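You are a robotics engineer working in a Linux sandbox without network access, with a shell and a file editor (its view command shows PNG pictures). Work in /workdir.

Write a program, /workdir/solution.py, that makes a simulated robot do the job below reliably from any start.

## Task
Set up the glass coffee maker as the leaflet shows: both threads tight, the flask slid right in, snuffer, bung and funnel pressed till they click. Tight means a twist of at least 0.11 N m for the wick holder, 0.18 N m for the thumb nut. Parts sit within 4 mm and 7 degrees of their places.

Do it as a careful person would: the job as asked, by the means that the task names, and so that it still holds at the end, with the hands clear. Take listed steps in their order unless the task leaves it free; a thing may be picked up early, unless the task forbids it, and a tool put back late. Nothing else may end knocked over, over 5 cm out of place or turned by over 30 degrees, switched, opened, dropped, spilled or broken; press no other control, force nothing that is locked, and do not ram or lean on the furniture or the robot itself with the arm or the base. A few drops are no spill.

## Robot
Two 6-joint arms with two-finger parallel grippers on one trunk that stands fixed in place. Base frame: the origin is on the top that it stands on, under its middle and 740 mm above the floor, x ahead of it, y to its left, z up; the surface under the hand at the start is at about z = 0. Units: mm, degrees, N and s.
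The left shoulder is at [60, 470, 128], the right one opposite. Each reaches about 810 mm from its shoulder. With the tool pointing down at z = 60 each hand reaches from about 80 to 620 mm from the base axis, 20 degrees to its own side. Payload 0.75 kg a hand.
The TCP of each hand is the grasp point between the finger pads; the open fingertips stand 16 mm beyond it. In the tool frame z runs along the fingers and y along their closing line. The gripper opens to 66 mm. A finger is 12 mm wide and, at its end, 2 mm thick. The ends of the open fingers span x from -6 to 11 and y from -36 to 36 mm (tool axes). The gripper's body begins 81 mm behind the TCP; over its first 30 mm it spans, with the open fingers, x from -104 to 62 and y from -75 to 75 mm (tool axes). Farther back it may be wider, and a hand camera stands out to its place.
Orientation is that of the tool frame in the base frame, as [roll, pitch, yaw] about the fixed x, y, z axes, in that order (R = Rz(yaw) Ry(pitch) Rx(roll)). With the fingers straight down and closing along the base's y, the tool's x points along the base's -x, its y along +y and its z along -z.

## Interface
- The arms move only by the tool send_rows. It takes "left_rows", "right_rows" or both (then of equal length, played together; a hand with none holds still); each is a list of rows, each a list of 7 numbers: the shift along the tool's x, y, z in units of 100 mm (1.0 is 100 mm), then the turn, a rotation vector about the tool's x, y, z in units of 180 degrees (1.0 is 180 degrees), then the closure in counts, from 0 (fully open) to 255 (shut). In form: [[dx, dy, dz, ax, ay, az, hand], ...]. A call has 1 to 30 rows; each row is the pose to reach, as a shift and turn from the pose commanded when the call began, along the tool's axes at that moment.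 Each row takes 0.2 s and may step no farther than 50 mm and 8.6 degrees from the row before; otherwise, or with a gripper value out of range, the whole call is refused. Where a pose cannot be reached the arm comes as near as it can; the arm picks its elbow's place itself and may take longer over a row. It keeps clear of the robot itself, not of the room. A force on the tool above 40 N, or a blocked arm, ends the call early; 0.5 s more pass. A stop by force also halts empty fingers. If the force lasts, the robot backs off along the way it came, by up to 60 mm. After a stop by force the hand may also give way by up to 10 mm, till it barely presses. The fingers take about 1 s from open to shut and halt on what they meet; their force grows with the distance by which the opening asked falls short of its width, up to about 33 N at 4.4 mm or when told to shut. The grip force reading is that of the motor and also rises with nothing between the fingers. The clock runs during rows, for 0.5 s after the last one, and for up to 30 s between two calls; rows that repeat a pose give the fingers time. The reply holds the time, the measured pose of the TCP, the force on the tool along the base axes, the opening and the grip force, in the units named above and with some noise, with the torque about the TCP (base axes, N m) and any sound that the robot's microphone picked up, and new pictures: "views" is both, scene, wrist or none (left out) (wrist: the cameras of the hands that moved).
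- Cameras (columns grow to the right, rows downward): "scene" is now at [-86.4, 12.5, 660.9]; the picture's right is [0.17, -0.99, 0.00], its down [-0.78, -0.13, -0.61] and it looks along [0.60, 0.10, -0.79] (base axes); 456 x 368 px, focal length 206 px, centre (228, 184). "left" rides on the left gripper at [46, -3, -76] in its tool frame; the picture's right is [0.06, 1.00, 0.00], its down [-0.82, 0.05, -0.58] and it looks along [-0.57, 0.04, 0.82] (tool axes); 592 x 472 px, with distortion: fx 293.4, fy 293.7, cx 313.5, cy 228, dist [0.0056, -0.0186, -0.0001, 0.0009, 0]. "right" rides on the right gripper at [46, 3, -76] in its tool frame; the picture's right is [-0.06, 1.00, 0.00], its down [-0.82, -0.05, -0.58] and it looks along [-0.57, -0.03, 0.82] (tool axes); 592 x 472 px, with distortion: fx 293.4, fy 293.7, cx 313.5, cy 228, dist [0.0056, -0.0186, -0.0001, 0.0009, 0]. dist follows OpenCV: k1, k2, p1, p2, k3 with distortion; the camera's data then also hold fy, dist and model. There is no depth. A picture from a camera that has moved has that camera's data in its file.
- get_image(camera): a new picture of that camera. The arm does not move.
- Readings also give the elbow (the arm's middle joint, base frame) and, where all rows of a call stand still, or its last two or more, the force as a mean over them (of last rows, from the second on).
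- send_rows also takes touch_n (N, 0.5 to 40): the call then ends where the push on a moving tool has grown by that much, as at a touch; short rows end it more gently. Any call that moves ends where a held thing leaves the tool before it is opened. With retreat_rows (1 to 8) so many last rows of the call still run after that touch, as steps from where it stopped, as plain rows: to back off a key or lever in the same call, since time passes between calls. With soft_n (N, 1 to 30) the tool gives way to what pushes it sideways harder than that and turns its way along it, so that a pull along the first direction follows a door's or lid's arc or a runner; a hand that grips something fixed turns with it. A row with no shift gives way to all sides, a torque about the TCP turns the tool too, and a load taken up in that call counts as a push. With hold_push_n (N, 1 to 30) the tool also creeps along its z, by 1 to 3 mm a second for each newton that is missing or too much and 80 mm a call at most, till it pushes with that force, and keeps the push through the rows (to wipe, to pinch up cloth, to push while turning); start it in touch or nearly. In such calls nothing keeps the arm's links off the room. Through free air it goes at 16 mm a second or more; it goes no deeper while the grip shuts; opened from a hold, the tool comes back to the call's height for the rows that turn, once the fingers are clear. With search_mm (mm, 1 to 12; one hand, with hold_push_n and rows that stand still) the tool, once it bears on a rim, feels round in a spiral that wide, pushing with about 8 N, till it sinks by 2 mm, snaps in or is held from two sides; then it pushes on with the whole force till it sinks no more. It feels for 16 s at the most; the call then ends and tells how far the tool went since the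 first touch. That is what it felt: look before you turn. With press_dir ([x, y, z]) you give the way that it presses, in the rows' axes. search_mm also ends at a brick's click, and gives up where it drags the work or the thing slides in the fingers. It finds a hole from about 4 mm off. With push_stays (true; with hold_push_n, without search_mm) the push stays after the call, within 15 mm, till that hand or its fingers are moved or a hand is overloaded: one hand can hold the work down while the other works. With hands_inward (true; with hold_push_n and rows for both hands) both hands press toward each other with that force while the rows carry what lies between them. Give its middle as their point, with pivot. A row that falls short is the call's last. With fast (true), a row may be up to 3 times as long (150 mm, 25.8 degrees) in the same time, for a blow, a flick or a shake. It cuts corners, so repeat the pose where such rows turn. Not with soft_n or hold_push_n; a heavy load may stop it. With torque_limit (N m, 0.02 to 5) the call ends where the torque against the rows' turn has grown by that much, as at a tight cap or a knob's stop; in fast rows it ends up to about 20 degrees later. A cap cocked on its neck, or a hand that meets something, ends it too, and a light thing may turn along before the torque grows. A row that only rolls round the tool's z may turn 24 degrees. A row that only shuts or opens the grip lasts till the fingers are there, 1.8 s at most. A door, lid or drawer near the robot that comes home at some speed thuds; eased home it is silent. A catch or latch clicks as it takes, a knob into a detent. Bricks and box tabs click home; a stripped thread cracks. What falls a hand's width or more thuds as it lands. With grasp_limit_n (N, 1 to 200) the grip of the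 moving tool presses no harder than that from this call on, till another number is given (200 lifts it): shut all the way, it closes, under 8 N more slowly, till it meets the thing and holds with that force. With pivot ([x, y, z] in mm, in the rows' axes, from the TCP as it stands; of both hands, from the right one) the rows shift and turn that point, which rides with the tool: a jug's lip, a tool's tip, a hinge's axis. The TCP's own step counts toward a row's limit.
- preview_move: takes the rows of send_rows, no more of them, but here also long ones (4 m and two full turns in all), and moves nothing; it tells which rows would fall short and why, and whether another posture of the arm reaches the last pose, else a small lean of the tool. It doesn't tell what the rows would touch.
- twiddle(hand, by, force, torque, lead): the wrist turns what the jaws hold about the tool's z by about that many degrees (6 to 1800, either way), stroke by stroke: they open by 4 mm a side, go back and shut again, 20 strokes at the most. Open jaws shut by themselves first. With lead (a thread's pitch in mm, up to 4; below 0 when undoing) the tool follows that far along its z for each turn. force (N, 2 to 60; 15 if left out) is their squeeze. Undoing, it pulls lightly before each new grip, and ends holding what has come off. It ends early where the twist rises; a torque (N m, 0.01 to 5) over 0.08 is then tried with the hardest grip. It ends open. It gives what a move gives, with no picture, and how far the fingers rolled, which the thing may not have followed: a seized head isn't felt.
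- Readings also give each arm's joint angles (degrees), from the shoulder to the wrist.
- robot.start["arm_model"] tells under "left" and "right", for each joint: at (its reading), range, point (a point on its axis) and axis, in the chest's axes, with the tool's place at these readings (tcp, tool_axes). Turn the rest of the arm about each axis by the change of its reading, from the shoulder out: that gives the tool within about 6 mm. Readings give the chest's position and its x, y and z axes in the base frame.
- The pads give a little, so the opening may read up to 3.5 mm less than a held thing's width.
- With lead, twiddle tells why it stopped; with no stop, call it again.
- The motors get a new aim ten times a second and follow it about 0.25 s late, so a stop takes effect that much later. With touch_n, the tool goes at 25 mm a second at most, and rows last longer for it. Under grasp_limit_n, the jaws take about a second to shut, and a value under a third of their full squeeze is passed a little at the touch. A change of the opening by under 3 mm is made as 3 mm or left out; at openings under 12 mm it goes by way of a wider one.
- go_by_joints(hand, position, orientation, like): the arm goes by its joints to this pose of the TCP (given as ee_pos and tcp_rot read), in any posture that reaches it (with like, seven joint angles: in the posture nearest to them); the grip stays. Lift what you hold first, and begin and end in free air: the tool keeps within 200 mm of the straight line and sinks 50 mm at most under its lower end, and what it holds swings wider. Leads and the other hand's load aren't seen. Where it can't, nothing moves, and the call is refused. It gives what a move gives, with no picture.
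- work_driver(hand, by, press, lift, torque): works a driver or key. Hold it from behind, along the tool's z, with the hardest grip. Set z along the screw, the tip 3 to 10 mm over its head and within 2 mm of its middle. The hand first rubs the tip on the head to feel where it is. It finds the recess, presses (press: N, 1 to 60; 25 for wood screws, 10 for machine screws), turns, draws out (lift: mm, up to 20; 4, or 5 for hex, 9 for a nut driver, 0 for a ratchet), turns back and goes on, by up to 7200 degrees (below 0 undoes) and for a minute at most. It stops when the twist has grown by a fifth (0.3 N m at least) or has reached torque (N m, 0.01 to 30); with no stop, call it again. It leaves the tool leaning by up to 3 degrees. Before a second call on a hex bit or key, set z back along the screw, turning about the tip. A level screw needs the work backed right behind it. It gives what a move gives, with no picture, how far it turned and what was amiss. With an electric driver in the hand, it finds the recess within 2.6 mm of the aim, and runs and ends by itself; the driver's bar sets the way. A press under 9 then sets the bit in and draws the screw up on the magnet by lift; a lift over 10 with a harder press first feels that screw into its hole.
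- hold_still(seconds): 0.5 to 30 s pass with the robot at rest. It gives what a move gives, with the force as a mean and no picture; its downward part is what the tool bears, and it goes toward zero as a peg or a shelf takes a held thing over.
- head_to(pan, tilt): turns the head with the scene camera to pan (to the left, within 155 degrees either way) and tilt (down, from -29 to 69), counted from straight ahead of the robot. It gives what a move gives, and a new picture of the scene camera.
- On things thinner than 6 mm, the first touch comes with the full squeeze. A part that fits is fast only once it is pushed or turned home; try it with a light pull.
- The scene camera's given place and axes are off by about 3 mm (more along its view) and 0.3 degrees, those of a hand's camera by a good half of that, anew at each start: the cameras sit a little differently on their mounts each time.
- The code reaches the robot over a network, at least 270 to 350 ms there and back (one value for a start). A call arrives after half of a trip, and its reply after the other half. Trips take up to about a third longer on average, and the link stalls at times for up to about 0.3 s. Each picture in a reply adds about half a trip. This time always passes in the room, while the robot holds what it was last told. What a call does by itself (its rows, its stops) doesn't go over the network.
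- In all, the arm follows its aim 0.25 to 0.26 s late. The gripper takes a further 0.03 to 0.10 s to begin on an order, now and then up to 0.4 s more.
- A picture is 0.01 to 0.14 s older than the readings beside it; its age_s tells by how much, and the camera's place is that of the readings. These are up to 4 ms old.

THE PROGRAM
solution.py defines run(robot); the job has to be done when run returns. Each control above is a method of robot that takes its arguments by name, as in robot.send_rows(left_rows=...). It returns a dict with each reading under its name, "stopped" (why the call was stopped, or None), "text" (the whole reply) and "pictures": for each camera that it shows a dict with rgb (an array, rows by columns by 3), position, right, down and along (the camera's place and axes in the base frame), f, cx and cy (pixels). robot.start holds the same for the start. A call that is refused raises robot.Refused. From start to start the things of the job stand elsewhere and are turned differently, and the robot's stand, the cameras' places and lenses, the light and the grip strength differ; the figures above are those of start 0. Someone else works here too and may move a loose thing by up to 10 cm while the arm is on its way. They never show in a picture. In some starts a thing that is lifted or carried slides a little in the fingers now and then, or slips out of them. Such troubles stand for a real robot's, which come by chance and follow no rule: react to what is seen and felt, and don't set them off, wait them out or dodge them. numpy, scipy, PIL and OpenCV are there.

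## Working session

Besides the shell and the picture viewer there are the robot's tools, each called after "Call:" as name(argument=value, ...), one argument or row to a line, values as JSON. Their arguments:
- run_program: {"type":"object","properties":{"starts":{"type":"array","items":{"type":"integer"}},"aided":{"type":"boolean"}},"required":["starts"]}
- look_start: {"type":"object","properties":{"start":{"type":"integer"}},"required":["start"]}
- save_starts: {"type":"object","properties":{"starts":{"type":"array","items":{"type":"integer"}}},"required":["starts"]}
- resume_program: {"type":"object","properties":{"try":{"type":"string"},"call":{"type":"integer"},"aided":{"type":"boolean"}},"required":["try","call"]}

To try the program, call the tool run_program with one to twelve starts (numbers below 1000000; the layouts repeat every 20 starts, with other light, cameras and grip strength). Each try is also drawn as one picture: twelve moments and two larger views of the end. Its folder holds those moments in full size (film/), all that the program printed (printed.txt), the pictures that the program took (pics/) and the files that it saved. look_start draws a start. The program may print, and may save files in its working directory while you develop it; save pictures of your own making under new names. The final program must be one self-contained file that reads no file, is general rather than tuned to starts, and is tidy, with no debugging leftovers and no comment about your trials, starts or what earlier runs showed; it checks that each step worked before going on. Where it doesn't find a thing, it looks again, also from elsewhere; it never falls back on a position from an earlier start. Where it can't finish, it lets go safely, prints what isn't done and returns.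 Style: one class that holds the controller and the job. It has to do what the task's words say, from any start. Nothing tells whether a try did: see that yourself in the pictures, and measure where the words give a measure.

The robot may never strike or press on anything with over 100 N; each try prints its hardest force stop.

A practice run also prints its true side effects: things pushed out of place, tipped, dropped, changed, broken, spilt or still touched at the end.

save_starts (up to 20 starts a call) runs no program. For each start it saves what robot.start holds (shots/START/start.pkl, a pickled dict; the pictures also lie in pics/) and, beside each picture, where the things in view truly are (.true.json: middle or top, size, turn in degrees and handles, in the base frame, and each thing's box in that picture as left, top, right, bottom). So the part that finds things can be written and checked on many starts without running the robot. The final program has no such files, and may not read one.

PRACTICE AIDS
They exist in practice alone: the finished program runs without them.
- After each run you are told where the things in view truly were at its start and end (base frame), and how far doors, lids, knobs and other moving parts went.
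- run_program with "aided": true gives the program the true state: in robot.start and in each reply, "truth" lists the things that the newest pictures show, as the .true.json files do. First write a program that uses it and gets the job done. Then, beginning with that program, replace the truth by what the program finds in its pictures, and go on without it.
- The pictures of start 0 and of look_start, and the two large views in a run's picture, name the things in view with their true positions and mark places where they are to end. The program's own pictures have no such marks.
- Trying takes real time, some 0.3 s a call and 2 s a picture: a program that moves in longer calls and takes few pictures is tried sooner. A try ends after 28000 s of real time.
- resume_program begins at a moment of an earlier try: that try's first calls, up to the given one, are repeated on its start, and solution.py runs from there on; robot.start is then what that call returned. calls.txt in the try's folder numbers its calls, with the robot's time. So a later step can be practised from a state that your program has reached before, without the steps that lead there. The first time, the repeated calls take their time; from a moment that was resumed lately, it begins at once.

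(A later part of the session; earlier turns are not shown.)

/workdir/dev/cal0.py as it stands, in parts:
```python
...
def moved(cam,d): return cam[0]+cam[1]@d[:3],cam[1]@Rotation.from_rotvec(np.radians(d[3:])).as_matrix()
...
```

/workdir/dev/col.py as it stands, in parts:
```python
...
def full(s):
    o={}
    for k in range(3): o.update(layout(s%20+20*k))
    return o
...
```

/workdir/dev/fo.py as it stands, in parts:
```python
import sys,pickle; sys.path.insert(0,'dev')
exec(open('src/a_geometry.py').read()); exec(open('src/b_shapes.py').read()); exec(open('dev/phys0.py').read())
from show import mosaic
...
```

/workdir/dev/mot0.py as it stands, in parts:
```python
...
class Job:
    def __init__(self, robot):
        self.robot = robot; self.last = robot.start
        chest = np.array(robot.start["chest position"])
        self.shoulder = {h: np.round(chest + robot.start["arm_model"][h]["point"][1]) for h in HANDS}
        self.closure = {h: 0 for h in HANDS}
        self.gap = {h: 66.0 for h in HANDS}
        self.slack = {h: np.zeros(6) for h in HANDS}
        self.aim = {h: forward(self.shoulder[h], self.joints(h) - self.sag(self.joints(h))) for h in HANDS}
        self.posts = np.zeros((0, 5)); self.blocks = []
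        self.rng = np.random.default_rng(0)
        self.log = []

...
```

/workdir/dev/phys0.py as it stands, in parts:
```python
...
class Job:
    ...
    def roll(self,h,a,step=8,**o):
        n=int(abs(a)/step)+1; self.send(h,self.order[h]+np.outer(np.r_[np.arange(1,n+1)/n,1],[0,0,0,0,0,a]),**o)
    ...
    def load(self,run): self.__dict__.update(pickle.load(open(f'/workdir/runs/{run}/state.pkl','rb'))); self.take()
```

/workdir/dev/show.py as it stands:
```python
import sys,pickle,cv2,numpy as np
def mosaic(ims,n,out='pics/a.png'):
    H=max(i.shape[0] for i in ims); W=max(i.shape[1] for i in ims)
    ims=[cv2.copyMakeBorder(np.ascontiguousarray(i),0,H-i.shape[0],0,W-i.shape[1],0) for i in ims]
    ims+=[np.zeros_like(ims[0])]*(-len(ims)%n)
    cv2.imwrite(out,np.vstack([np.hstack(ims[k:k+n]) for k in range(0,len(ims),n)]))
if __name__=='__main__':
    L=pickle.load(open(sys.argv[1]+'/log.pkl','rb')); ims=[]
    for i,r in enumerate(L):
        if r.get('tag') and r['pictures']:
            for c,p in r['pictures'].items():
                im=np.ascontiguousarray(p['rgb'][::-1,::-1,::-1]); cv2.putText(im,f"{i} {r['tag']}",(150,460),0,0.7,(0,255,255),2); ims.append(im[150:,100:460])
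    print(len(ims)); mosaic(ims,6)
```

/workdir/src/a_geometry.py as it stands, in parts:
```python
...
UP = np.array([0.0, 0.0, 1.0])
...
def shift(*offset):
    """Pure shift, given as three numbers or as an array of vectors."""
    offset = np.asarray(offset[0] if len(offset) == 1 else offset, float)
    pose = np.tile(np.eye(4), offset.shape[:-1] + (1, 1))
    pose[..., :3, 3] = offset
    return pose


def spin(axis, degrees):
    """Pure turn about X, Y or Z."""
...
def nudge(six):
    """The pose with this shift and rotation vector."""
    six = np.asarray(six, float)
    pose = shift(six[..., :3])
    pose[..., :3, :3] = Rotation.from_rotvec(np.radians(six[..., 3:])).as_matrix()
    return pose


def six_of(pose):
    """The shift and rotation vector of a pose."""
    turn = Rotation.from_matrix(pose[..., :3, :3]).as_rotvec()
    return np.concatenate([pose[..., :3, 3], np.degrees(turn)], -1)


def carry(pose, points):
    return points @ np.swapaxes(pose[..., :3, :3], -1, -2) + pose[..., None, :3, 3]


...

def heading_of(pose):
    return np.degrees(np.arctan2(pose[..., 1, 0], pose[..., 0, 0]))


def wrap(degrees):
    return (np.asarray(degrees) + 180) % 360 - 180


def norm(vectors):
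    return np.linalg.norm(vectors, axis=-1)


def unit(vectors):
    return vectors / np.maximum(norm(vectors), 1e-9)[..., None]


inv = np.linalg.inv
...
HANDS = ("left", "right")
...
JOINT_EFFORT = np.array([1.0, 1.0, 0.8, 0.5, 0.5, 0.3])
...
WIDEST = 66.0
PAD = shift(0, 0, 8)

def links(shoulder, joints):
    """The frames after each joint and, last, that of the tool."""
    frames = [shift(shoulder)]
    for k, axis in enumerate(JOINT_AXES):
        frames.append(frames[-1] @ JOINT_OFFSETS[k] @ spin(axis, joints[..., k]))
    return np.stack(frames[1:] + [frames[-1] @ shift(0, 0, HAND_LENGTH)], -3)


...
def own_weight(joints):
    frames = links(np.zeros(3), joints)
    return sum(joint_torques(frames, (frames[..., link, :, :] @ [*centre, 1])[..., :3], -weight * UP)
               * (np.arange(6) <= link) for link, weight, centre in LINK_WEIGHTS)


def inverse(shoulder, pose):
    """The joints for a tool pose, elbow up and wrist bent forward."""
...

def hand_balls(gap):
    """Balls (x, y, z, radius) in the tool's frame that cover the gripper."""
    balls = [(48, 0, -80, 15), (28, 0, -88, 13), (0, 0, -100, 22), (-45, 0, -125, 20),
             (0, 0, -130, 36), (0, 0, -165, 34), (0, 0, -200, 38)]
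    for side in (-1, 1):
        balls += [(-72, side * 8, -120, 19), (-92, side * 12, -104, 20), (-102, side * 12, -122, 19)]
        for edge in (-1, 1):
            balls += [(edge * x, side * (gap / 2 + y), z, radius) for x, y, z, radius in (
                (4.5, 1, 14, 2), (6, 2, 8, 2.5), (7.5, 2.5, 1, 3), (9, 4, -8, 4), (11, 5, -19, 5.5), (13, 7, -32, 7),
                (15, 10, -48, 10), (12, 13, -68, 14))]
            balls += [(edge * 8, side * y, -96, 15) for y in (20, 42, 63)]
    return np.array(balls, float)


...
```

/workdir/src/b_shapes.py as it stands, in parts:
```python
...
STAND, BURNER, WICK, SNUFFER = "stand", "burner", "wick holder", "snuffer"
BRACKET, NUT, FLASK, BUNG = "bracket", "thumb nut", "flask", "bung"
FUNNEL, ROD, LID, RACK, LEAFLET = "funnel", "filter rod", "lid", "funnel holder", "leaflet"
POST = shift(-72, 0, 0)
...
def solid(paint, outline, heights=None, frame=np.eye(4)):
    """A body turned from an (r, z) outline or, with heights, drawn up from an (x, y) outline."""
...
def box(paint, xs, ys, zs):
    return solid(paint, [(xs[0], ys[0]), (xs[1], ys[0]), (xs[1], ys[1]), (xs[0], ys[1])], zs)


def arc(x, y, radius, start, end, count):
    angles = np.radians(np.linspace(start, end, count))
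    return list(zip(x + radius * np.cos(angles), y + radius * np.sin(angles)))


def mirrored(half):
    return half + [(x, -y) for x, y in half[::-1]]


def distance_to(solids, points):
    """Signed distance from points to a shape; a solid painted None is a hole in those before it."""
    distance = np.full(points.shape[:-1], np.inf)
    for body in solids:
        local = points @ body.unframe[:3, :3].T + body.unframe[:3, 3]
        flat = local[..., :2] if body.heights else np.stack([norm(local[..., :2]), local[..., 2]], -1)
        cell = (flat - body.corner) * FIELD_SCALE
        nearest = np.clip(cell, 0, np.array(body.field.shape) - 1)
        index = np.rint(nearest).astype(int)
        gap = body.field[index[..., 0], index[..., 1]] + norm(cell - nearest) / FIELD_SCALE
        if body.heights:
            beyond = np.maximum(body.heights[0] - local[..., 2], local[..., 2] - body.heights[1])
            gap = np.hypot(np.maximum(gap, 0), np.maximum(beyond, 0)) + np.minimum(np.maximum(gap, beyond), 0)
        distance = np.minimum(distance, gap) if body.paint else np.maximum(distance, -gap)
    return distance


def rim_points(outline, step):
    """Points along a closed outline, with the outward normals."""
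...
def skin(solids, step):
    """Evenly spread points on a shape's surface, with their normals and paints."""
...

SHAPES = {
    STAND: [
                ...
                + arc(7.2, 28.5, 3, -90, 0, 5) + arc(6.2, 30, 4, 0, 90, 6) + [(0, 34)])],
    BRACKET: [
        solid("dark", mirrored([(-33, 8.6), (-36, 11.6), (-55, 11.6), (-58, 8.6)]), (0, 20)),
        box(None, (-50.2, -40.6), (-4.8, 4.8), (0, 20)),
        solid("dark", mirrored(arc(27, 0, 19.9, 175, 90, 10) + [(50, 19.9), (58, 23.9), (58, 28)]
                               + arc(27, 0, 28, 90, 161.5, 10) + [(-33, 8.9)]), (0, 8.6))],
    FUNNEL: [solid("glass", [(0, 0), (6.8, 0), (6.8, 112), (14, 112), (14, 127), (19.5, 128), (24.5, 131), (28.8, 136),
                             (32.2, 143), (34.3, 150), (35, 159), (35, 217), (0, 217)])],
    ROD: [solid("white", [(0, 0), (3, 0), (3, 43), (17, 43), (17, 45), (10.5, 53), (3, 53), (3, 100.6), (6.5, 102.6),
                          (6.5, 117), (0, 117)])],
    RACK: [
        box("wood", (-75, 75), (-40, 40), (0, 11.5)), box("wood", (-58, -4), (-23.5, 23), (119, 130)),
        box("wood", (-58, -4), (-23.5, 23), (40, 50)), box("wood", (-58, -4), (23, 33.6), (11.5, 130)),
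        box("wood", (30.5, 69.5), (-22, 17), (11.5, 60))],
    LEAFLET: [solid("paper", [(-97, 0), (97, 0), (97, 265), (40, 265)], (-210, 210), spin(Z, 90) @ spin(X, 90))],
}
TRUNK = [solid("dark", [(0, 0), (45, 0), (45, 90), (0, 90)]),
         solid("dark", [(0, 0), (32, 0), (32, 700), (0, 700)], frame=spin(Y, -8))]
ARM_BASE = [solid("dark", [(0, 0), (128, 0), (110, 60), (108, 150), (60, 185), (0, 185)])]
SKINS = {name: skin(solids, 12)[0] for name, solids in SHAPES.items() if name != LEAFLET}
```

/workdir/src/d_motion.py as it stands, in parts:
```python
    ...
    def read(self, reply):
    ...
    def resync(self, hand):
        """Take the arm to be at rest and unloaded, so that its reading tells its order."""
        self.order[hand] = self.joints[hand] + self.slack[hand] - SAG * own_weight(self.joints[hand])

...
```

```bash
cd /workdir; python3 - <<'EOF'
s=open('src/a_geometry.py').read()
s=s.replace('''def heading_of(pose):''','''def moved(pose, point):
    return (pose @ [*point, 1])[..., :3]


def lean_of(pose):
    """How far a pose's z axis is from upright."""
    return np.degrees(np.arccos(np.clip(pose[..., 2, 2], -1, 1)))


def heading_of(pose):''')
s=s.replace("(frames[..., link, :, :] @ [*centre, 1])[..., :3]","moved(frames[..., link, :, :], centre)")
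s=s[:s.index("def hand_balls(gap):")]+'''def chart(shoulder, pose):
    """A tool pose as azimuth, radius and height round a shoulder, heading from that azimuth, bank and tilt."""
    x, y, z = pose[:3, 3] - shoulder
    azimuth, heading, bank, tilt = np.degrees([np.arctan2(y, x), np.arctan2(-pose[0, 1], pose[1, 1]),
                                               np.arcsin(pose[2, 1]), np.arctan2(-pose[2, 0], -pose[2, 2])])
    return np.array([azimuth, np.hypot(x, y), z, wrap(heading - azimuth), bank, tilt])


def unchart(shoulder, charted):
    azimuth, radius, z, heading, bank, tilt = np.moveaxis(charted, -1, 0)
    return (shift(shoulder) @ spin(Z, azimuth) @ shift(np.stack([radius, 0 * z, z], -1))
            @ spin(Z, heading) @ spin(X, bank) @ spin(Y, 180 - tilt))


def hand_pose(point, heading, tilt):
    """The tool with its pads at a point, closing level; tilt swings the fingers from straight down toward heading."""
    return shift(point) @ spin(Z, heading) @ spin(Y, 180 - np.asarray(tilt, float)) @ inv(PAD)


def paired(balls):
    """Balls (x, y, z, radius) and their mirror images across y."""
    balls = np.array(balls, float)
    return np.vstack([balls, balls * [1, -1, 1, 1]])


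def finger_balls(gap):
    return paired([(edge * x, gap / 2 + y, z, radius) for edge in (-1, 1) for x, y, z, radius in (
        (4.5, 1, 14, 2), (6, 2, 8, 2.5), (7.5, 2.5, 1, 3), (9, 4, -8, 4), (11, 5, -19, 5.5), (13, 7, -32, 7.5),
        (15, 10, -48, 11), (12, 14, -68, 16))])


def finger_slices(gap):
    """The corners of convex pieces that make up the fingers."""
    cuts = [[(edge * width, gap / 2 + y, z) for edge in (-1, 1) for y in (0, thickness)]
            for z, width, thickness in FINGER_CUTS]
    pieces = np.array([near + far for near, far in zip(cuts, cuts[1:])])
    return np.vstack([pieces, pieces * [1, -1, 1]])


FINGER_CUTS = ((16, 6, 2), (6, 9, 4.6), (-10, 13.5, 8.7), (-28, 19, 13.3), (-42, 23, 17), (-46, 22, 42), (-72, 22, 42))
HAND_BALLS = np.vstack([
    [(48, 0, -80, 15), (28, 0, -88, 13), (0, 0, -100, 22), (-45, 0, -125, 20), (0, 0, -130, 36), (0, 0, -165, 34),
     (0, 0, -200, 38)],
    paired([(-72, 8, -120, 19), (-92, 12, -104, 20), (-102, 12, -122, 19)]),
    paired([(x, y, -96, 15) for x in (-8, 8) for y in (20, 42, 63)])])
ARM_BALLS = ([(1, (0, 0, z), 32) for z in range(60, 271, 30)] + [(1, (0, 0, 300), 42), (2, (0, 0, 0), 45)]
             + [(2, (0, 0, z), 30 if z < 150 else 36) for z in range(30, 271, 30)])
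FIXED_BALLS = np.vstack([
    paired([(60, 470, 10, 112), (60, 470, 110, 85), (-50, 470, 10, 68), (-100, 470, 10, 68), (-145, 470, 10, 68)]),
    [(0, 0, 20, 54)] + [(-0.14 * z, 0, z, 33) for z in range(60, 540, 20)]])
'''
open('src/a_geometry.py','w').write(s)

s=open('src/b_shapes.py').read()
s=s.replace('FUNNEL, ROD, LID, RACK, LEAFLET = "funnel", "filter rod", "lid", "funnel holder", "leaflet"','FUNNEL, ROD, LID, RACK = "funnel", "filter rod", "lid", "funnel holder"')
a=s.index('    BRACKET: ['); 
s=s[:a]+'''    BRACKET: [
        solid("dark", mirrored([(12.4, 8.6), (9.4, 11.6), (-9.6, 11.6), (-12.6, 8.6)]), (0, 20)),
        box(None, (-4.8, 4.8), (-4.8, 4.8), (0, 20)),
        solid("dark", mirrored(arc(72.2, 0, 19.9, 175, 90, 10) + [(95.4, 19.9), (103.4, 23.9), (103.4, 28)]
                               + arc(72.2, 0, 28, 90, 161.5, 10) + [(12.4, 8.9)]), (0, 10))],
    FUNNEL: [
        solid("glass", [(4.6, 0), (6.8, 0), (6.8, 112), (14, 112), (14, 127), (19.5, 128), (24.5, 131), (28.8, 136),
                        (32.2, 143), (34.3, 150), (35, 159), (35, 217), (32.5, 217), (32.5, 159), (30, 144), (23, 133),
                        (4.6, 130)]),
        solid("white", [(34.8, 201.5), (35.1, 201.5), (35.1, 204.5), (34.8, 204.5)])],
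    ROD: [solid("white", [(0, 0), (3, 0), (3, 43), (17, 43), (17, 45), (10.5, 53), (3, 53), (3, 100.6), (6.5, 102.6),
                          (6.5, 117), (0, 117)])],
    RACK: [
        box("wood", (-75, 75), (-40, 40), (0, 11.5)), box("wood", (-58, -4), (-23.5, 23), (119, 130)),
        box("wood", (-58, -4), (-23.5, 23), (40, 50)), box("wood", (-58, -4), (23, 33.6), (11.5, 130)),
        box("wood", (30.5, 69.5), (-22, 17), (11.5, 60))],
}
IN_RACK = {FUNNEL: shift(-30, 0, 18), ROD: shift(50, 0, 16)}
ANGULAR = (STAND, BRACKET, RACK)
TRUNK = [solid("dark", [(0, 0), (45, 0), (45, 90), (0, 90)]),
         solid("dark", [(0, 0), (32, 0), (32, 700), (0, 700)], frame=spin(Y, -8))]
ARM_BASE = [solid("dark", [(0, 0), (128, 0), (110, 60), (108, 150), (60, 185), (0, 185)])]
'''
s=s.replace('''def arc(x, y,''','''def placed(solids, pose):
    return [SimpleNamespace(**{**vars(body), "frame": pose @ body.frame, "unframe": body.unframe @ inv(pose)})
            for body in solids]


def arc(x, y,''')
s=s.replace('''def distance_to(solids, points):
    """Signed distance from points to a shape; a solid painted None is a hole in those before it."""
    distance = np.full(points.shape[:-1], np.inf)
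    for body in solids:
        local = points @ body.unframe[:3, :3].T + body.unframe[:3, 3]
''','''def distance_to(solids, points):
    """Signed distance from points to a shape; a solid painted None is a hole in those before it."""
    distance = np.full(points.shape[:-1], np.inf)
    for body in solids:
        local = points @ body.unframe[:3, :3].T + body.unframe[:3, 3]
''')
s=s.replace('''SHAPES = {''','''def contour(solids, eye, step):
    """Points on a shape's edges and silhouettes, each with the normal of the plane through its edge and the eye."""
    points, tangents = [], []
    for body in solids:
        viewpoint = moved(body.unframe, eye)
        sides = unit(np.roll(body.outline, -1, 0) - body.outline)
        sharp = (sides * np.roll(sides, 1, 0)).sum(1) < 0.88
        rim, outward = rim_points(body.outline, step)
        if body.heights:
            facing = ((viewpoint[:2] - body.outline) * sides[:, ::-1]) @ [1, -1] > 0
            rows = [(*at, z, -out[1], out[0], 0) for at, out in zip(rim, outward) for z in body.heights]
            rows += [(*at, z, 0, 0, 1) for at in body.outline[sharp | (facing != np.roll(facing, 1))]
                     for z in np.arange(body.heights[0] + step / 2, body.heights[1], step)]
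        else:
            rows = [(r * c, r * s, z, -s, c, 0) for r, z in body.outline[sharp] if r > 1
                    for c, s in arc(0, 0, 1, 0, 360, int(6.3 * r / step) + 5)[1:]]
            bearing, distance = np.arctan2(viewpoint[1], viewpoint[0]), norm(viewpoint[:2])
            for (r, z), (nr, nz) in zip(rim, outward):
                reach = r * nr - nz * (viewpoint[2] - z)
                if r > 0.5 and abs(reach) < abs(nr) * distance:
                    rows += [(r * np.cos(angle), r * np.sin(angle), z, -nz * np.cos(angle), -nz * np.sin(angle), nr)
                             for angle in bearing + np.arccos(reach / nr / distance) * np.array([-1, 1])]
        rows = np.array(rows).reshape(-1, 6)
        points.append(carry(body.frame, rows[:, :3]))
        tangents.append(rows[:, 3:] @ body.frame[:3, :3].T)
    points = np.vstack(points)
    return points, unit(np.cross(np.vstack(tangents), points - eye))


SHAPES = {''')
s+='''SKINS = {name: skin(solids, 9)[0] for name, solids in SHAPES.items()}
GIRTH = {name: norm(points[:, :2]).max() for name, points in SKINS.items()}
'''
open('src/b_shapes.py','w').write(s)
EOF
cat > src/c_vision.py <<'EOF'


# --------------------------------------------------------------- pictures

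# Colours as logarithms of green, red over green and green over blue, less those of the table's wood.
PAINTS = {
    "table": [(0, 0, 0), (-0.25, 0.02, 0.04)],
    "wood": [(-0.1, 0, -0.02), (-0.45, 0.08, 0.08)],
    "steel": [(0.15, -0.18, -0.36), (-0.25, -0.15, -0.3), (-0.55, -0.04, -0.12)],
    "white": [(0.2, -0.18, -0.33), (-0.1, -0.12, -0.22)],
    "dark": [(-0.65, -0.16, -0.34), (-1.0, -0.12, -0.28), (-0.9, -0.02, -0.08), (-1.4, -0.08, -0.22)],
    "glass": [(-0.22, -0.1, -0.1)],
    "brass": [(-0.45, 0.05, 0.26), (-0.7, 0.1, 0.45), (-0.8, 0.18, 0.55), (-0.15, 0.0, 0.2)],
    "copper": [(-0.3, 0.22, -0.02), (-0.7, 0.28, 0.08), (-1.0, 0.4, 0.28), (-1.1, 0.25, 0.05)],
    "red": [(-0.5, 0.42, -0.2), (-0.9, 0.55, -0.12), (-1.3, 0.6, -0.1)],
}
PAINT_SPREAD = np.array([0.22, 0.05, 0.1], np.float32)
TO_HUES = np.array([[0, 1, 0], [1, -1, 0], [0, 1, -1]], np.float32)
UNCOVERED = 1e4
PLAN_CELL, PLAN_CORNER, PLAN_SIZE = 5.0, np.array([-600.0, -900.0]), (300, 360)


def lens_pose(picture):
    pose = shift(picture["position"])
    pose[:3, :3] = Rotation.from_matrix(np.array([picture[axis] for axis in ("right", "down", "along")]).T).as_matrix()
    return pose


def view_of(camera, picture):
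    """A picture with its colours and edge directions worked out."""
    sharp = cv2.GaussianBlur(picture["rgb"].astype(np.float32), (0, 0), 0.7)
    tone = np.log(sharp + 25)
    across, down = (cv2.Sobel(tone, cv2.CV_32F, *order) / 8 for order in ((1, 0), (0, 1)))
    grain = np.dstack([(across ** 2 - down ** 2).sum(2), 2 * (across * down).sum(2)])
    grain /= (norm(grain) + 0.03 ** 2)[..., None]
    return SimpleNamespace(
        camera=camera, sharp=sharp, hues=tone @ TO_HUES.T, grain=cv2.GaussianBlur(grain, (0, 0), 0.8), paints={},
        focal=np.array([picture["f"], picture.get("fy", picture["f"])]), centre=(picture["cx"], picture["cy"]),
        bend=picture.get("dist", np.zeros(5)), cover=np.full(sharp.shape[:2], UNCOVERED, np.float32), wood=None)


def project(view, points):
    """The pixels of points that are given in the camera's frame."""
    depth = np.maximum(points[..., 2], 1)
    x, y = points[..., 0] / depth, points[..., 1] / depth
    k1, k2, p1, p2, _ = view.bend
    square = np.minimum(x * x + y * y, 2.2)
    swell = 1 + square * (k1 + square * k2) + 2 * (p1 * np.clip(y, -2, 2) + p2 * np.clip(x, -2, 2))
    return np.stack([x * swell + p2 * square, y * swell + p1 * square], -1) * view.focal + view.centre


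def cells_of(view, points):
    """Row and column of each point, and whether it shows there, in front of the robot."""
    rows, columns = view.cover.shape
    pixels = np.clip(project(view, points) + 0.5, 0, [columns - 1, rows - 1]).astype(int)
    cells = pixels[..., 1], pixels[..., 0]
    return cells, view.cover[cells] > points[..., 2]


def cover_with(view, pieces, balls, blur):
    """Note at each pixel how near the robot comes, from convex pieces and balls in the camera's frame."""
    balls = balls[balls[:, 2] > balls[:, 3] + 5]
    ring = np.array(arc(0, 0, 1, 0, 360, 13))
    toward = unit(balls[:, :3])
    right = unit(np.cross(toward, [0, 1, 0.01]))
    hoops = balls[:, None, :3] + balls[:, 3, None, None] * (ring @ np.stack([right, np.cross(toward, right)], 1))
    shapes = [(piece[:, 2].mean() - 4, piece) for piece in pieces if piece[:, 2].max() > 5]
    for depth, corners in sorted(shapes + list(zip(balls[:, 2] - balls[:, 3], hoops)), key=lambda shape: -shape[0]):
        pixels = np.clip(project(view, corners), -9000, 9000).round().astype(np.int32)
        cv2.fillConvexPoly(view.cover, cv2.convexHull(pixels), float(depth))
    view.cover[[0, -1]] = view.cover[:, [0, -1]] = -UNCOVERED
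    view.cover = cv2.erode(view.cover, cv2.getStructuringElement(cv2.MORPH_ELLIPSE, (2 * blur + 1,) * 2))


def likeness(view, paint):
    """For each pixel, how sure it is that it shows this paint."""
    if paint not in view.paints:
        scaled = (view.hues - view.wood) / PAINT_SPREAD

        def near(colours):
            return sum(np.exp(-0.5 * cv2.transform((scaled - np.float32(colour) / PAINT_SPREAD) ** 2, np.ones((1, 3))))
                       for colour in colours)
        own = near(PAINTS[paint])
        view.paints[paint] = own / (own + 0.03 + (paint not in ("table", "wood")) * 2 * near(PAINTS["table"]))
    return view.paints[paint]


def colour_match(view, spots, paints):
    """How well spots in the camera's frame show their paints; those out of sight count for nothing."""
    (rows, columns), shown = cells_of(view, spots)
    total = 0
    for paint in set(paints):
        own = paints == paint
        total = total + ((likeness(view, paint)[rows[..., own], columns[..., own]] - 0.3) * shown[..., own]).sum(-1)
    return total / max(len(paints), 1)


def evidence(view, model, poses):
    """How strongly the picture speaks for each of some similar poses of a model."""
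    across = unit((model.normals @ poses[0, :3, :3].T)[:, :2])
    doubled = np.stack([across[:, 0] ** 2 - across[:, 1] ** 2, 2 * across.prod(1)], -1)
    cells, shown = cells_of(view, carry(poses, model.points))
    edges = (((view.grain[cells] * doubled).sum(-1) - 0.2) * shown).mean(-1)
    return 50 * edges + 25 * colour_match(view, carry(poses, model.spots), model.paints)


def search(view, model, prior, spread, random):
    """The pose near a prior that the picture speaks for best, by rounds of trying many and keeping the best."""
    values, vectors = np.linalg.eigh(spread)
    root = vectors * np.sqrt(np.maximum(values, 0))
    pixels = project(view, carry(prior @ nudge(np.vstack([np.zeros(6), root.T])), model.points))
    sways = np.median(norm(pixels[1:] - pixels[0]), 1)
    tried = np.zeros((1, 6))
    width = 1.3
    while width * norm(sways) > 0.9:
        count = int(np.clip(12 * (width * norm(sways)) ** 1.5, 100, 1500))
        tried = np.vstack([tried, tried[random.integers(len(tried), size=count)]
                           + random.normal(size=(count, 6)) * width])
        scores = evidence(view, model, prior @ nudge(tried @ root.T)) - 0.5 * norm(tried) ** 2
        tried = tried[np.argsort(-scores)[:count // 50 + 2]]
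        width *= 0.4
    return prior @ nudge(root @ tried[0])


def find_edges(view, pixels, across, reach):
    """Along the line through each pixel, the offset of the likeliest edge and its contrast."""
    offsets = np.arange(-reach - 1, reach + 1.01, 0.5)
    lines = pixels[:, None] + offsets[:, None] * across[:, None]
    profile = sum(cv2.remap(view.sharp, np.float32(lines + aside * across[:, None, ::-1] * [-1, 1]), None,
                            cv2.INTER_CUBIC, borderMode=cv2.BORDER_REPLICATE) for aside in (-1, 0, 1)) / 3
    slope = norm(profile[:, 2:] - profile[:, :-2])
    before, at, after = slope[:, :-2], slope[:, 1:-1], slope[:, 2:]
    contrast = at / (profile[:, 2:-2].mean(2) + 25) * (at > before) * (at >= after)
    best = np.arange(len(pixels)), (contrast / (contrast + 0.05) * np.exp(-(offsets[2:-2] / reach) ** 2)).argmax(1)
    refinement = np.clip((before - after)[best] / np.minimum((before - 2 * at + after)[best], -1e-6), -1, 1) / 4
    return offsets[2:-2][best[1]] + refinement, contrast[best]


def snap(view, model, pose, prior, spread):
    """Lay a model's edges onto the picture's; gives the pose, what the picture tells of it and how well it fits."""
    for reach in (4, 3, 2):
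        points, normals = carry(pose, model.points), model.normals @ pose[:3, :3].T
        cells, shown = cells_of(view, points)
        across = unit(normals[:, :2])
        offsets, contrast = find_edges(view, project(view, points), across, reach)
        slope = np.c_[model.normals, np.radians(np.cross(model.points, model.normals))]
        slope *= (view.focal[0] / np.maximum(points[:, 2] * norm(normals[:, :2]), 1))[:, None]
        strayed, step = six_of(inv(prior) @ pose), np.zeros(6)
        for _ in range(4):
            misses = offsets - slope @ step
            fitting = shown * contrast ** 2 / (contrast ** 2 + 0.035 ** 2) / (1 + (misses / (0.35 * reach)) ** 2)
            grasp = slope.T @ (slope * fitting[:, None])
            pull = slope.T @ (fitting * offsets)
            step = spread @ np.linalg.solve(np.eye(6) + grasp @ spread, pull + grasp @ strayed) - strayed
        pose = pose @ nudge(step)
    return SimpleNamespace(pose=pose, weight=grasp, pull=pull - grasp @ step, shown=shown.sum(),
                           fit=fitting.sum() / max(shown.sum(), 1))


def plan_points():
    """The points of the table's plane that the cells of its plan stand for."""
    cells = np.stack(np.meshgrid(*map(np.arange, PLAN_SIZE)), -1)
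    return np.dstack([cells * PLAN_CELL + PLAN_CORNER, np.zeros(cells.shape[:2])])


def half_planes(corners):
    """A convex polygon as outward normals and offsets."""
    corners = cv2.convexHull(np.float32(corners))[:, 0].astype(float)
    normals = unit(np.roll(corners, -1, 0) - corners)[:, ::-1] * [1, -1]
    return normals, (normals * corners).sum(1)


def beyond(polygon, points):
    """How far points lie outside a convex polygon."""
    return (points[..., :2] @ polygon[0].T - polygon[1]).max(-1)
EOF
cat > src/e_world.py <<'EOF'


# ---------------------------------------------------------- what is where

LENS = {"left": "left camera", "right": "right camera", "scene": "scene camera"}
FOOT = {hand: hand + " shoulder" for hand in HANDS}
SLOTS = ([(hand, kind) for hand in HANDS for kind in ("offset", "flex", "drift")]
         + [*LENS.values(), *FOOT.values(), *SHAPES])
SLOT = {name: slice(6 * index, 6 * index + 6) for index, name in enumerate(SLOTS)}
PROBE = 1e-3
PROBES = np.vstack([np.zeros(6 * len(SLOTS)), PROBE * np.eye(6 * len(SLOTS))])
JOINT_DOUBTS = {"offset": (1.2, 1.2, 1.2, 3, 3, 3), "flex": (0, 0.03, 0.03, 0.15, 0.25, 0),
                "drift": (0.07, 0.07, 0.07, 0.15, 0.15, 0.2)}
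USUAL_FLEX = np.array([0, -0.03, -0.035, -0.19, -0.3, 0])
LEAFLET_HEIGHT = 275
SIGHT_STEPS = np.r_[1.5, 2.5, np.arange(4, 30, 2), np.arange(30, 300, 4)]


class CoffeeMakerJob:
    """Keeps track of arms and parts in one Kalman filter, moves the arms and does the job."""

    def __init__(self, robot):
        self.robot = robot
        self.random = np.random.default_rng(0)
        self.shoulder = {hand: np.array(robot.start["arm_model"][hand]["point"][1]) + robot.start["chest position"]
                         for hand in HANDS}
        self.read_tool, self.joints, self.gap, self.order = {}, {}, {}, {}
        self.slack = {hand: np.zeros(6) for hand in HANDS}
        self.opening = {hand: WIDEST for hand in HANDS}
        self.parent, self.base, self.wood = {}, {}, {}
        self.table = self.leaflet = None
        self.bias = np.zeros(6 * len(SLOTS))
        self.doubt = np.zeros((len(self.bias),) * 2)
        self.read(robot.start)
        for hand in HANDS:
            self.resync(hand)
            self.put(FOOT[hand], None, shift(self.shoulder[hand]), (2, 2, 2, 0.15, 0.15, 0))
            self.put(LENS[hand], hand, inv(self.read_tool[hand]) @ lens_pose(robot.start["pictures"][hand]),
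                     (1.8, 1.8, 2.5, 0.18, 0.18, 0.18))
            self.bias[SLOT[hand, "flex"]] = USUAL_FLEX
            for kind, doubts in JOINT_DOUBTS.items():
                self.doubt[SLOT[hand, kind], SLOT[hand, kind]] = np.diag(np.square(doubts))
        self.aim_head(robot.start["pictures"]["scene"])

    # ------------------------------------------------------------- filter

    def put(self, name, parent, pose, doubts):
        """Place a thing anew, with these standard deviations along and about its own axes."""
        self.parent[name], self.base[name] = parent, pose
        self.doubt[SLOT[name]] = self.doubt[:, SLOT[name]] = 0
        self.loosen(name, doubts)

    def loosen(self, name, doubts, frame=np.eye(4)):
        """Allow that a thing has moved, along and about the axes of a frame that is given in its own."""
        moves = six_of(frame @ nudge(PROBE * np.diag(doubts)) @ inv(frame)) / PROBE
        self.doubt[SLOT[name], SLOT[name]] += moves.T @ moves

    def forget_drift(self, hand, turned):
        """What is known of an arm's small local errors fades as it moves."""
        slot, kept = SLOT[hand, "drift"], np.exp(-np.abs(turned * JOINT_EFFORT).sum() / 50)
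        self.bias[slot] *= kept
        self.doubt[slot] *= kept
        self.doubt[:, slot] *= kept
        self.doubt[slot, slot] += (1 - kept ** 2) * np.diag(np.square(JOINT_DOUBTS["drift"]))

    def true_links(self, hand, joints, errors=PROBES[0]):
        offset, flex, drift = ((self.bias + errors)[..., SLOT[hand, kind]] for kind in JOINT_DOUBTS)
        frames = links(np.zeros(3), joints + offset + drift + flex * own_weight(joints))
        return self.pose(FOOT[hand], errors)[..., None, :, :] @ frames

    def tool_at(self, hand, joints):
        return self.true_links(hand, joints)[..., 6, :, :]

    def solve(self, hand, pose):
        """The joint readings at which the tool truly has a pose."""
        offset, flex, drift = (self.bias[SLOT[hand, kind]] for kind in JOINT_DOUBTS)
        joints = inverse(np.zeros(3), inv(self.base[FOOT[hand]]) @ pose) - offset - drift
        return joints - flex * own_weight(joints)

    def pose(self, name, errors=PROBES[0]):
        if name is None:
            return np.eye(4)
        if name in HANDS:
            return self.true_links(name, self.joints[name], errors)[..., 6, :, :]
        own = self.base[name] if errors.ndim == 1 else self.base[name] @ nudge(errors[:, SLOT[name]])
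        return self.pose(self.parent[name], errors) @ own

    def within(self, frame, name):
        return inv(self.pose(frame)) @ self.pose(name)

    def relation(self, frame, name, errors=0):
        """A thing's pose in a frame, and how that varies with all that is in doubt."""
        poses = inv(self.pose(frame, PROBES + errors)) @ self.pose(name, PROBES + errors)
        return poses[0], six_of(inv(poses[0]) @ poses[1:]).T / PROBE

    def attach(self, name, parent):
        """From now on a thing moves with another."""
        self.base[name], slope = self.relation(parent, name)
        self.parent[name] = parent
        self.doubt[SLOT[name]] = slope @ self.doubt
        self.doubt[:, SLOT[name]] = self.doubt @ slope.T

    def learn(self, frame, name, pose, weight, pull=np.zeros(6), scatter=np.zeros((6, 6))):
        """Take in that a thing has about this pose in a frame; weight and pull are those of the measurement's cost."""
        errors = 0 * self.bias
        for _ in range(3):
            expected, slope = self.relation(frame, name, errors)
            gain = self.doubt @ slope.T @ inv(np.eye(6) + weight @ (slope @ self.doubt @ slope.T + scatter))
            errors = gain @ (pull + weight @ (six_of(inv(expected) @ pose) + slope @ errors))
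        self.doubt -= gain @ weight @ slope @ self.doubt
        self.doubt = (self.doubt + self.doubt.T) / 2
        self.bias += errors
        for thing in self.base:
            self.base[thing] = self.base[thing] @ nudge(errors[SLOT[thing]])
            self.bias[SLOT[thing]] = 0

    def held(self, hand):
        return next((name for name in SHAPES if self.parent.get(name) == hand), None)

    def family(self, name):
        """A part and all that sits on it."""
        return [name] + [member for child in SHAPES if child in self.parent and self.parent[child] == name
                         for member in self.family(child)]

    def solids_of(self, name):
        """The shape of a part with all that sits on it, in its own frame."""
        return SHAPES[name] + [body for child in SHAPES if child in self.parent and self.parent[child] == name
                               for body in placed(self.solids_of(child), self.base[child])]

    # ------------------------------------------------------------- seeing

    def aim_head(self, picture):
        self.put(LENS["scene"], None, lens_pose(picture), (3, 3, 5, 0.3, 0.3, 0.3))

    def view(self, camera, picture=None):
        """A picture, with the robot marked in it and the colour of the table's wood."""
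        view = view_of(LENS[camera], picture or self.robot.get_image(camera=camera)["pictures"][camera])
        into = inv(self.pose(view.camera))
        pieces, balls = [], [FIXED_BALLS]
        for hand in HANDS:
            pieces += list(carry(into @ self.pose(hand), finger_slices(self.gap[hand])))
            centres, radii = self.limbs(hand, self.joints[hand][None])
            balls += [np.c_[centres[0], radii]] * (hand != camera)
        balls = np.vstack(balls)
        cover_with(view, pieces, np.c_[carry(into, balls[:, :3]), balls[:, 3]], 2 if camera == "scene" else 4)
        points = plan_points().reshape(-1, 3)
        points = points[beyond(self.table, points) < 0 if self.table else norm(points - [150, 0, 0]) < 300]
        cells, shown = cells_of(view, carry(into, points))
        hues = view.hues[cells][shown]
        woody = hues[(hues[:, 1] > 0.08) & (hues[:, 1] < 0.35) & (hues[:, 2] > 0.22)]
        if len(woody) > max(300, len(hues) / 3) or not self.wood:
            self.wood[camera] = np.median(woody, 0)
        view.wood = self.wood.get(camera, self.wood.get("scene"))
        return view

    def model(self, view, solids, pose, others=(), count=400):
        """The edges and the painted spots of a shape that a camera sees when the shape has this pose before it."""
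        eye = inv(pose)[:3, 3]
        step = 2.5 * np.min(norm(eye - skin(solids, 30)[0]), initial=norm(eye)) / view.focal[0]
        points, normals = contour(solids, eye, max(step, 0.8))
        spots, outward, paints = skin(solids, max(1.5 * step, 3))
        facing = (outward * unit(eye - spots)).sum(1) > 0.3
        opaque = [[body for body in shape if body.paint != "glass"] for shape in (solids, *others)]

        def in_sight(points, most):
            pixels = project(view, carry(pose, points))
            chosen = np.flatnonzero((np.abs(pixels - view.centre) < np.add(view.centre, 40)).all(1))
            chosen = self.random.permutation(chosen)[:2 * most]
            ways = eye - points[chosen]
            rays = points[chosen, None] + unit(ways)[:, None] * np.minimum(SIGHT_STEPS, norm(ways)[:, None])[..., None]
            free = np.ones(len(chosen), bool)
            for shape in opaque:
                free[free] = distance_to(shape, rays[free]).min(1) > -0.5
            return chosen[free][:most]

        edges, painted = in_sight(points, count), np.flatnonzero(facing)[in_sight(spots[facing], count // 4)]
        return SimpleNamespace(points=points[edges], normals=normals[edges], spots=spots[painted],
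                               paints=paints[painted])

    def survey_table(self, view):
        """Find the table's edges and the leaflet, which is the one big thing on it."""
        points = plan_points()
        cells, shown = cells_of(view, carry(inv(self.pose(view.camera)), points))
        wood = np.uint8(shown & (likeness(view, "table")[cells] > 0.5))
        _, labels, sizes, _ = cv2.connectedComponentsWithStats(cv2.morphologyEx(wood, cv2.MORPH_OPEN, np.ones((5, 5))))
        top = np.isin(labels, np.flatnonzero(sizes[1:, 4] > sizes[1:, 4].max() / 6) + 1)
        self.table = half_planes(cv2.boxPoints(cv2.minAreaRect(np.float32(points[top][:, :2]))))
        strange = shown & (wood == 0) & (beyond(self.table, points) < 0)
        disc = cv2.getStructuringElement(cv2.MORPH_ELLIPSE, (29, 29))
        core = strange & (cv2.filter2D(np.float32(top), -1, disc / disc.sum()) < 0.02)
        big = strange & (cv2.dilate(np.uint8(core), np.ones((33, 33))) > 0)
        big = cv2.morphologyEx(np.uint8(big), cv2.MORPH_OPEN, np.ones((5, 5))) > 0
        self.leaflet = half_planes(points[big][:, :2]) if big.any() else None

    def candidates(self, view, name, rests=(np.eye(4),)):
        """The likeliest places of a part on the table, each with its evidence."""
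        solids, into = self.solids_of(name), inv(self.pose(view.camera))
        spots, _, paints = skin(solids, GIRTH[name] / 6)
        chosen = self.random.permutation(np.flatnonzero(paints != "wood"))[:48]
        spots, paints = spots[chosen], paints[chosen]
        main = max(set(paints), key=list(paints).count)
        anchor = min(spots[paints == main], key=lambda spot: norm(spots[paints == main] - spot).sum())
        pitch = np.clip(GIRTH[name] / 4, 3, 6)
        grid = np.mgrid[-160:720:pitch, -600:600:pitch, :1].reshape(3, -1).T
        grid = grid[beyond(self.table, grid) < 0]
        grid = grid[beyond(self.leaflet, grid) > 0] if self.leaflet else grid
        smooth = cv2.GaussianBlur(likeness(view, main), (0, 0), 1)
        poses, scores = [], []
        for rest in rests:
            turns = spin(Z, np.arange(0, 360, 12 if name in ANGULAR or lean_of(rest) % 180 > 1 else 360)) @ rest
            cells, shown = cells_of(view, carry(into, grid + moved(rest, anchor) * UP))
            likely = grid[np.argsort(-smooth[cells] * shown)[:min(1200, (smooth[cells] * shown > 0.25).sum())]]
            for turn in turns:
                poses.append(shift(likely - moved(turn, anchor) * [1, 1, 0]) @ turn)
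                scores.append(colour_match(view, carry(into @ poses[-1], spots), paints))
        poses, scores, found = np.vstack(poses), np.concatenate(scores), []
        while len(found) < 5 and scores.max(initial=-1) > -0.1:
            pose = poses[scores.argmax()]
            alike = np.abs(poses[:, :3, :3] - pose[:3, :3]).max((1, 2)) < 0.6
            scores[alike & (norm(moved(poses, anchor) - moved(pose, anchor)) < 0.7 * GIRTH[name] + 5)] = -1
            found.append(self.judge(view, name, pose, pitch + GIRTH[name] / 20))
        return found

    def judge(self, view, name, pose, doubt):
        """The evidence for a part that lies on the table near a pose, and its best pose there."""
        camera, solids = self.pose(view.camera), self.solids_of(name)
        frame = inv(pose) @ shift(pose[:3, 3])
        yaw = 8 if name in ANGULAR or lean_of(pose) % 180 > 1 else 0
        moves = six_of(frame @ nudge(PROBE * np.diag([doubt, doubt, 0, 0, 0, yaw])) @ inv(frame)) / PROBE
        prior, spread = inv(camera) @ pose, moves.T @ moves
        model = self.model(view, solids, prior, count=160)
        if len(model.points) < 8:
            return -np.inf, pose
        best = snap(view, model, search(view, model, prior, spread, self.random), prior, spread).pose
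        return evidence(view, model, best[None])[0], camera @ best
EOF
cat > dev/tsurvey.py <<'EOF'
import sys,pickle,time,json,glob; sys.path.insert(0,'dev')
src=''.join(open(f'src/{f}.py').read() for f in ('a_geometry','b_shapes','c_vision','e_world','f_motion'))
exec(src); exec(open('dev/truth.py').read())
from show import mosaic
class Fake:
    def __init__(s,k): s.start=pickle.load(open(f'shots/{k}/start.pkl','rb'))
def draw(j,v,im,k,names=None,col=(0,255,0),off=(0,0)):
    for n in names or [n for n in SHAPES if n in j.parent]:
        T=j.within(v.camera,n); m=j.model(v,SHAPES[n],T,count=900)
        for u in project(v,carry(T,m.points)): cv2.circle(im,tuple(((u+.5-off)*k).astype(int)),1,col,-1)
EOF
cat > dev/truth.py <<'EOF'
TN={'coffee maker stand':STAND,'spirit burner':BURNER,'wick holder':WICK,'snuffer cap':SNUFFER,'flask bracket':BRACKET,'thumb nut':NUT,'coffee flask':FLASK,'rubber bung':BUNG,'glass funnel':FUNNEL,'filter rod':ROD,'funnel lid':LID,'funnel holder':RACK,'leaflet':'leaflet'}
def truth_pose(t):
    n=TN[t['name']]; T=shift(*t['centre'][:2],t['foot_top_z'][0])@spin(Z,t['yaw'])
    return T@shift({STAND:15,BRACKET:-45.4}.get(n,0),0,0)
def layout(s):
    import glob,json
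    out={}
    for k in (s%20,s%20+20,s%20+40,s):
        for f in glob.glob(f'/workdir/shots/{k}/pics/*.true.json'):
            for t in json.load(open(f)): out[TN[t['name']]]=truth_pose(t)
    return out
np.set_printoptions(precision=2,suppress=True,linewidth=200)
EOF
git mv 2>/dev/null; mv src/d_motion.py src/f_motion.py
```

```text
(no output)
```

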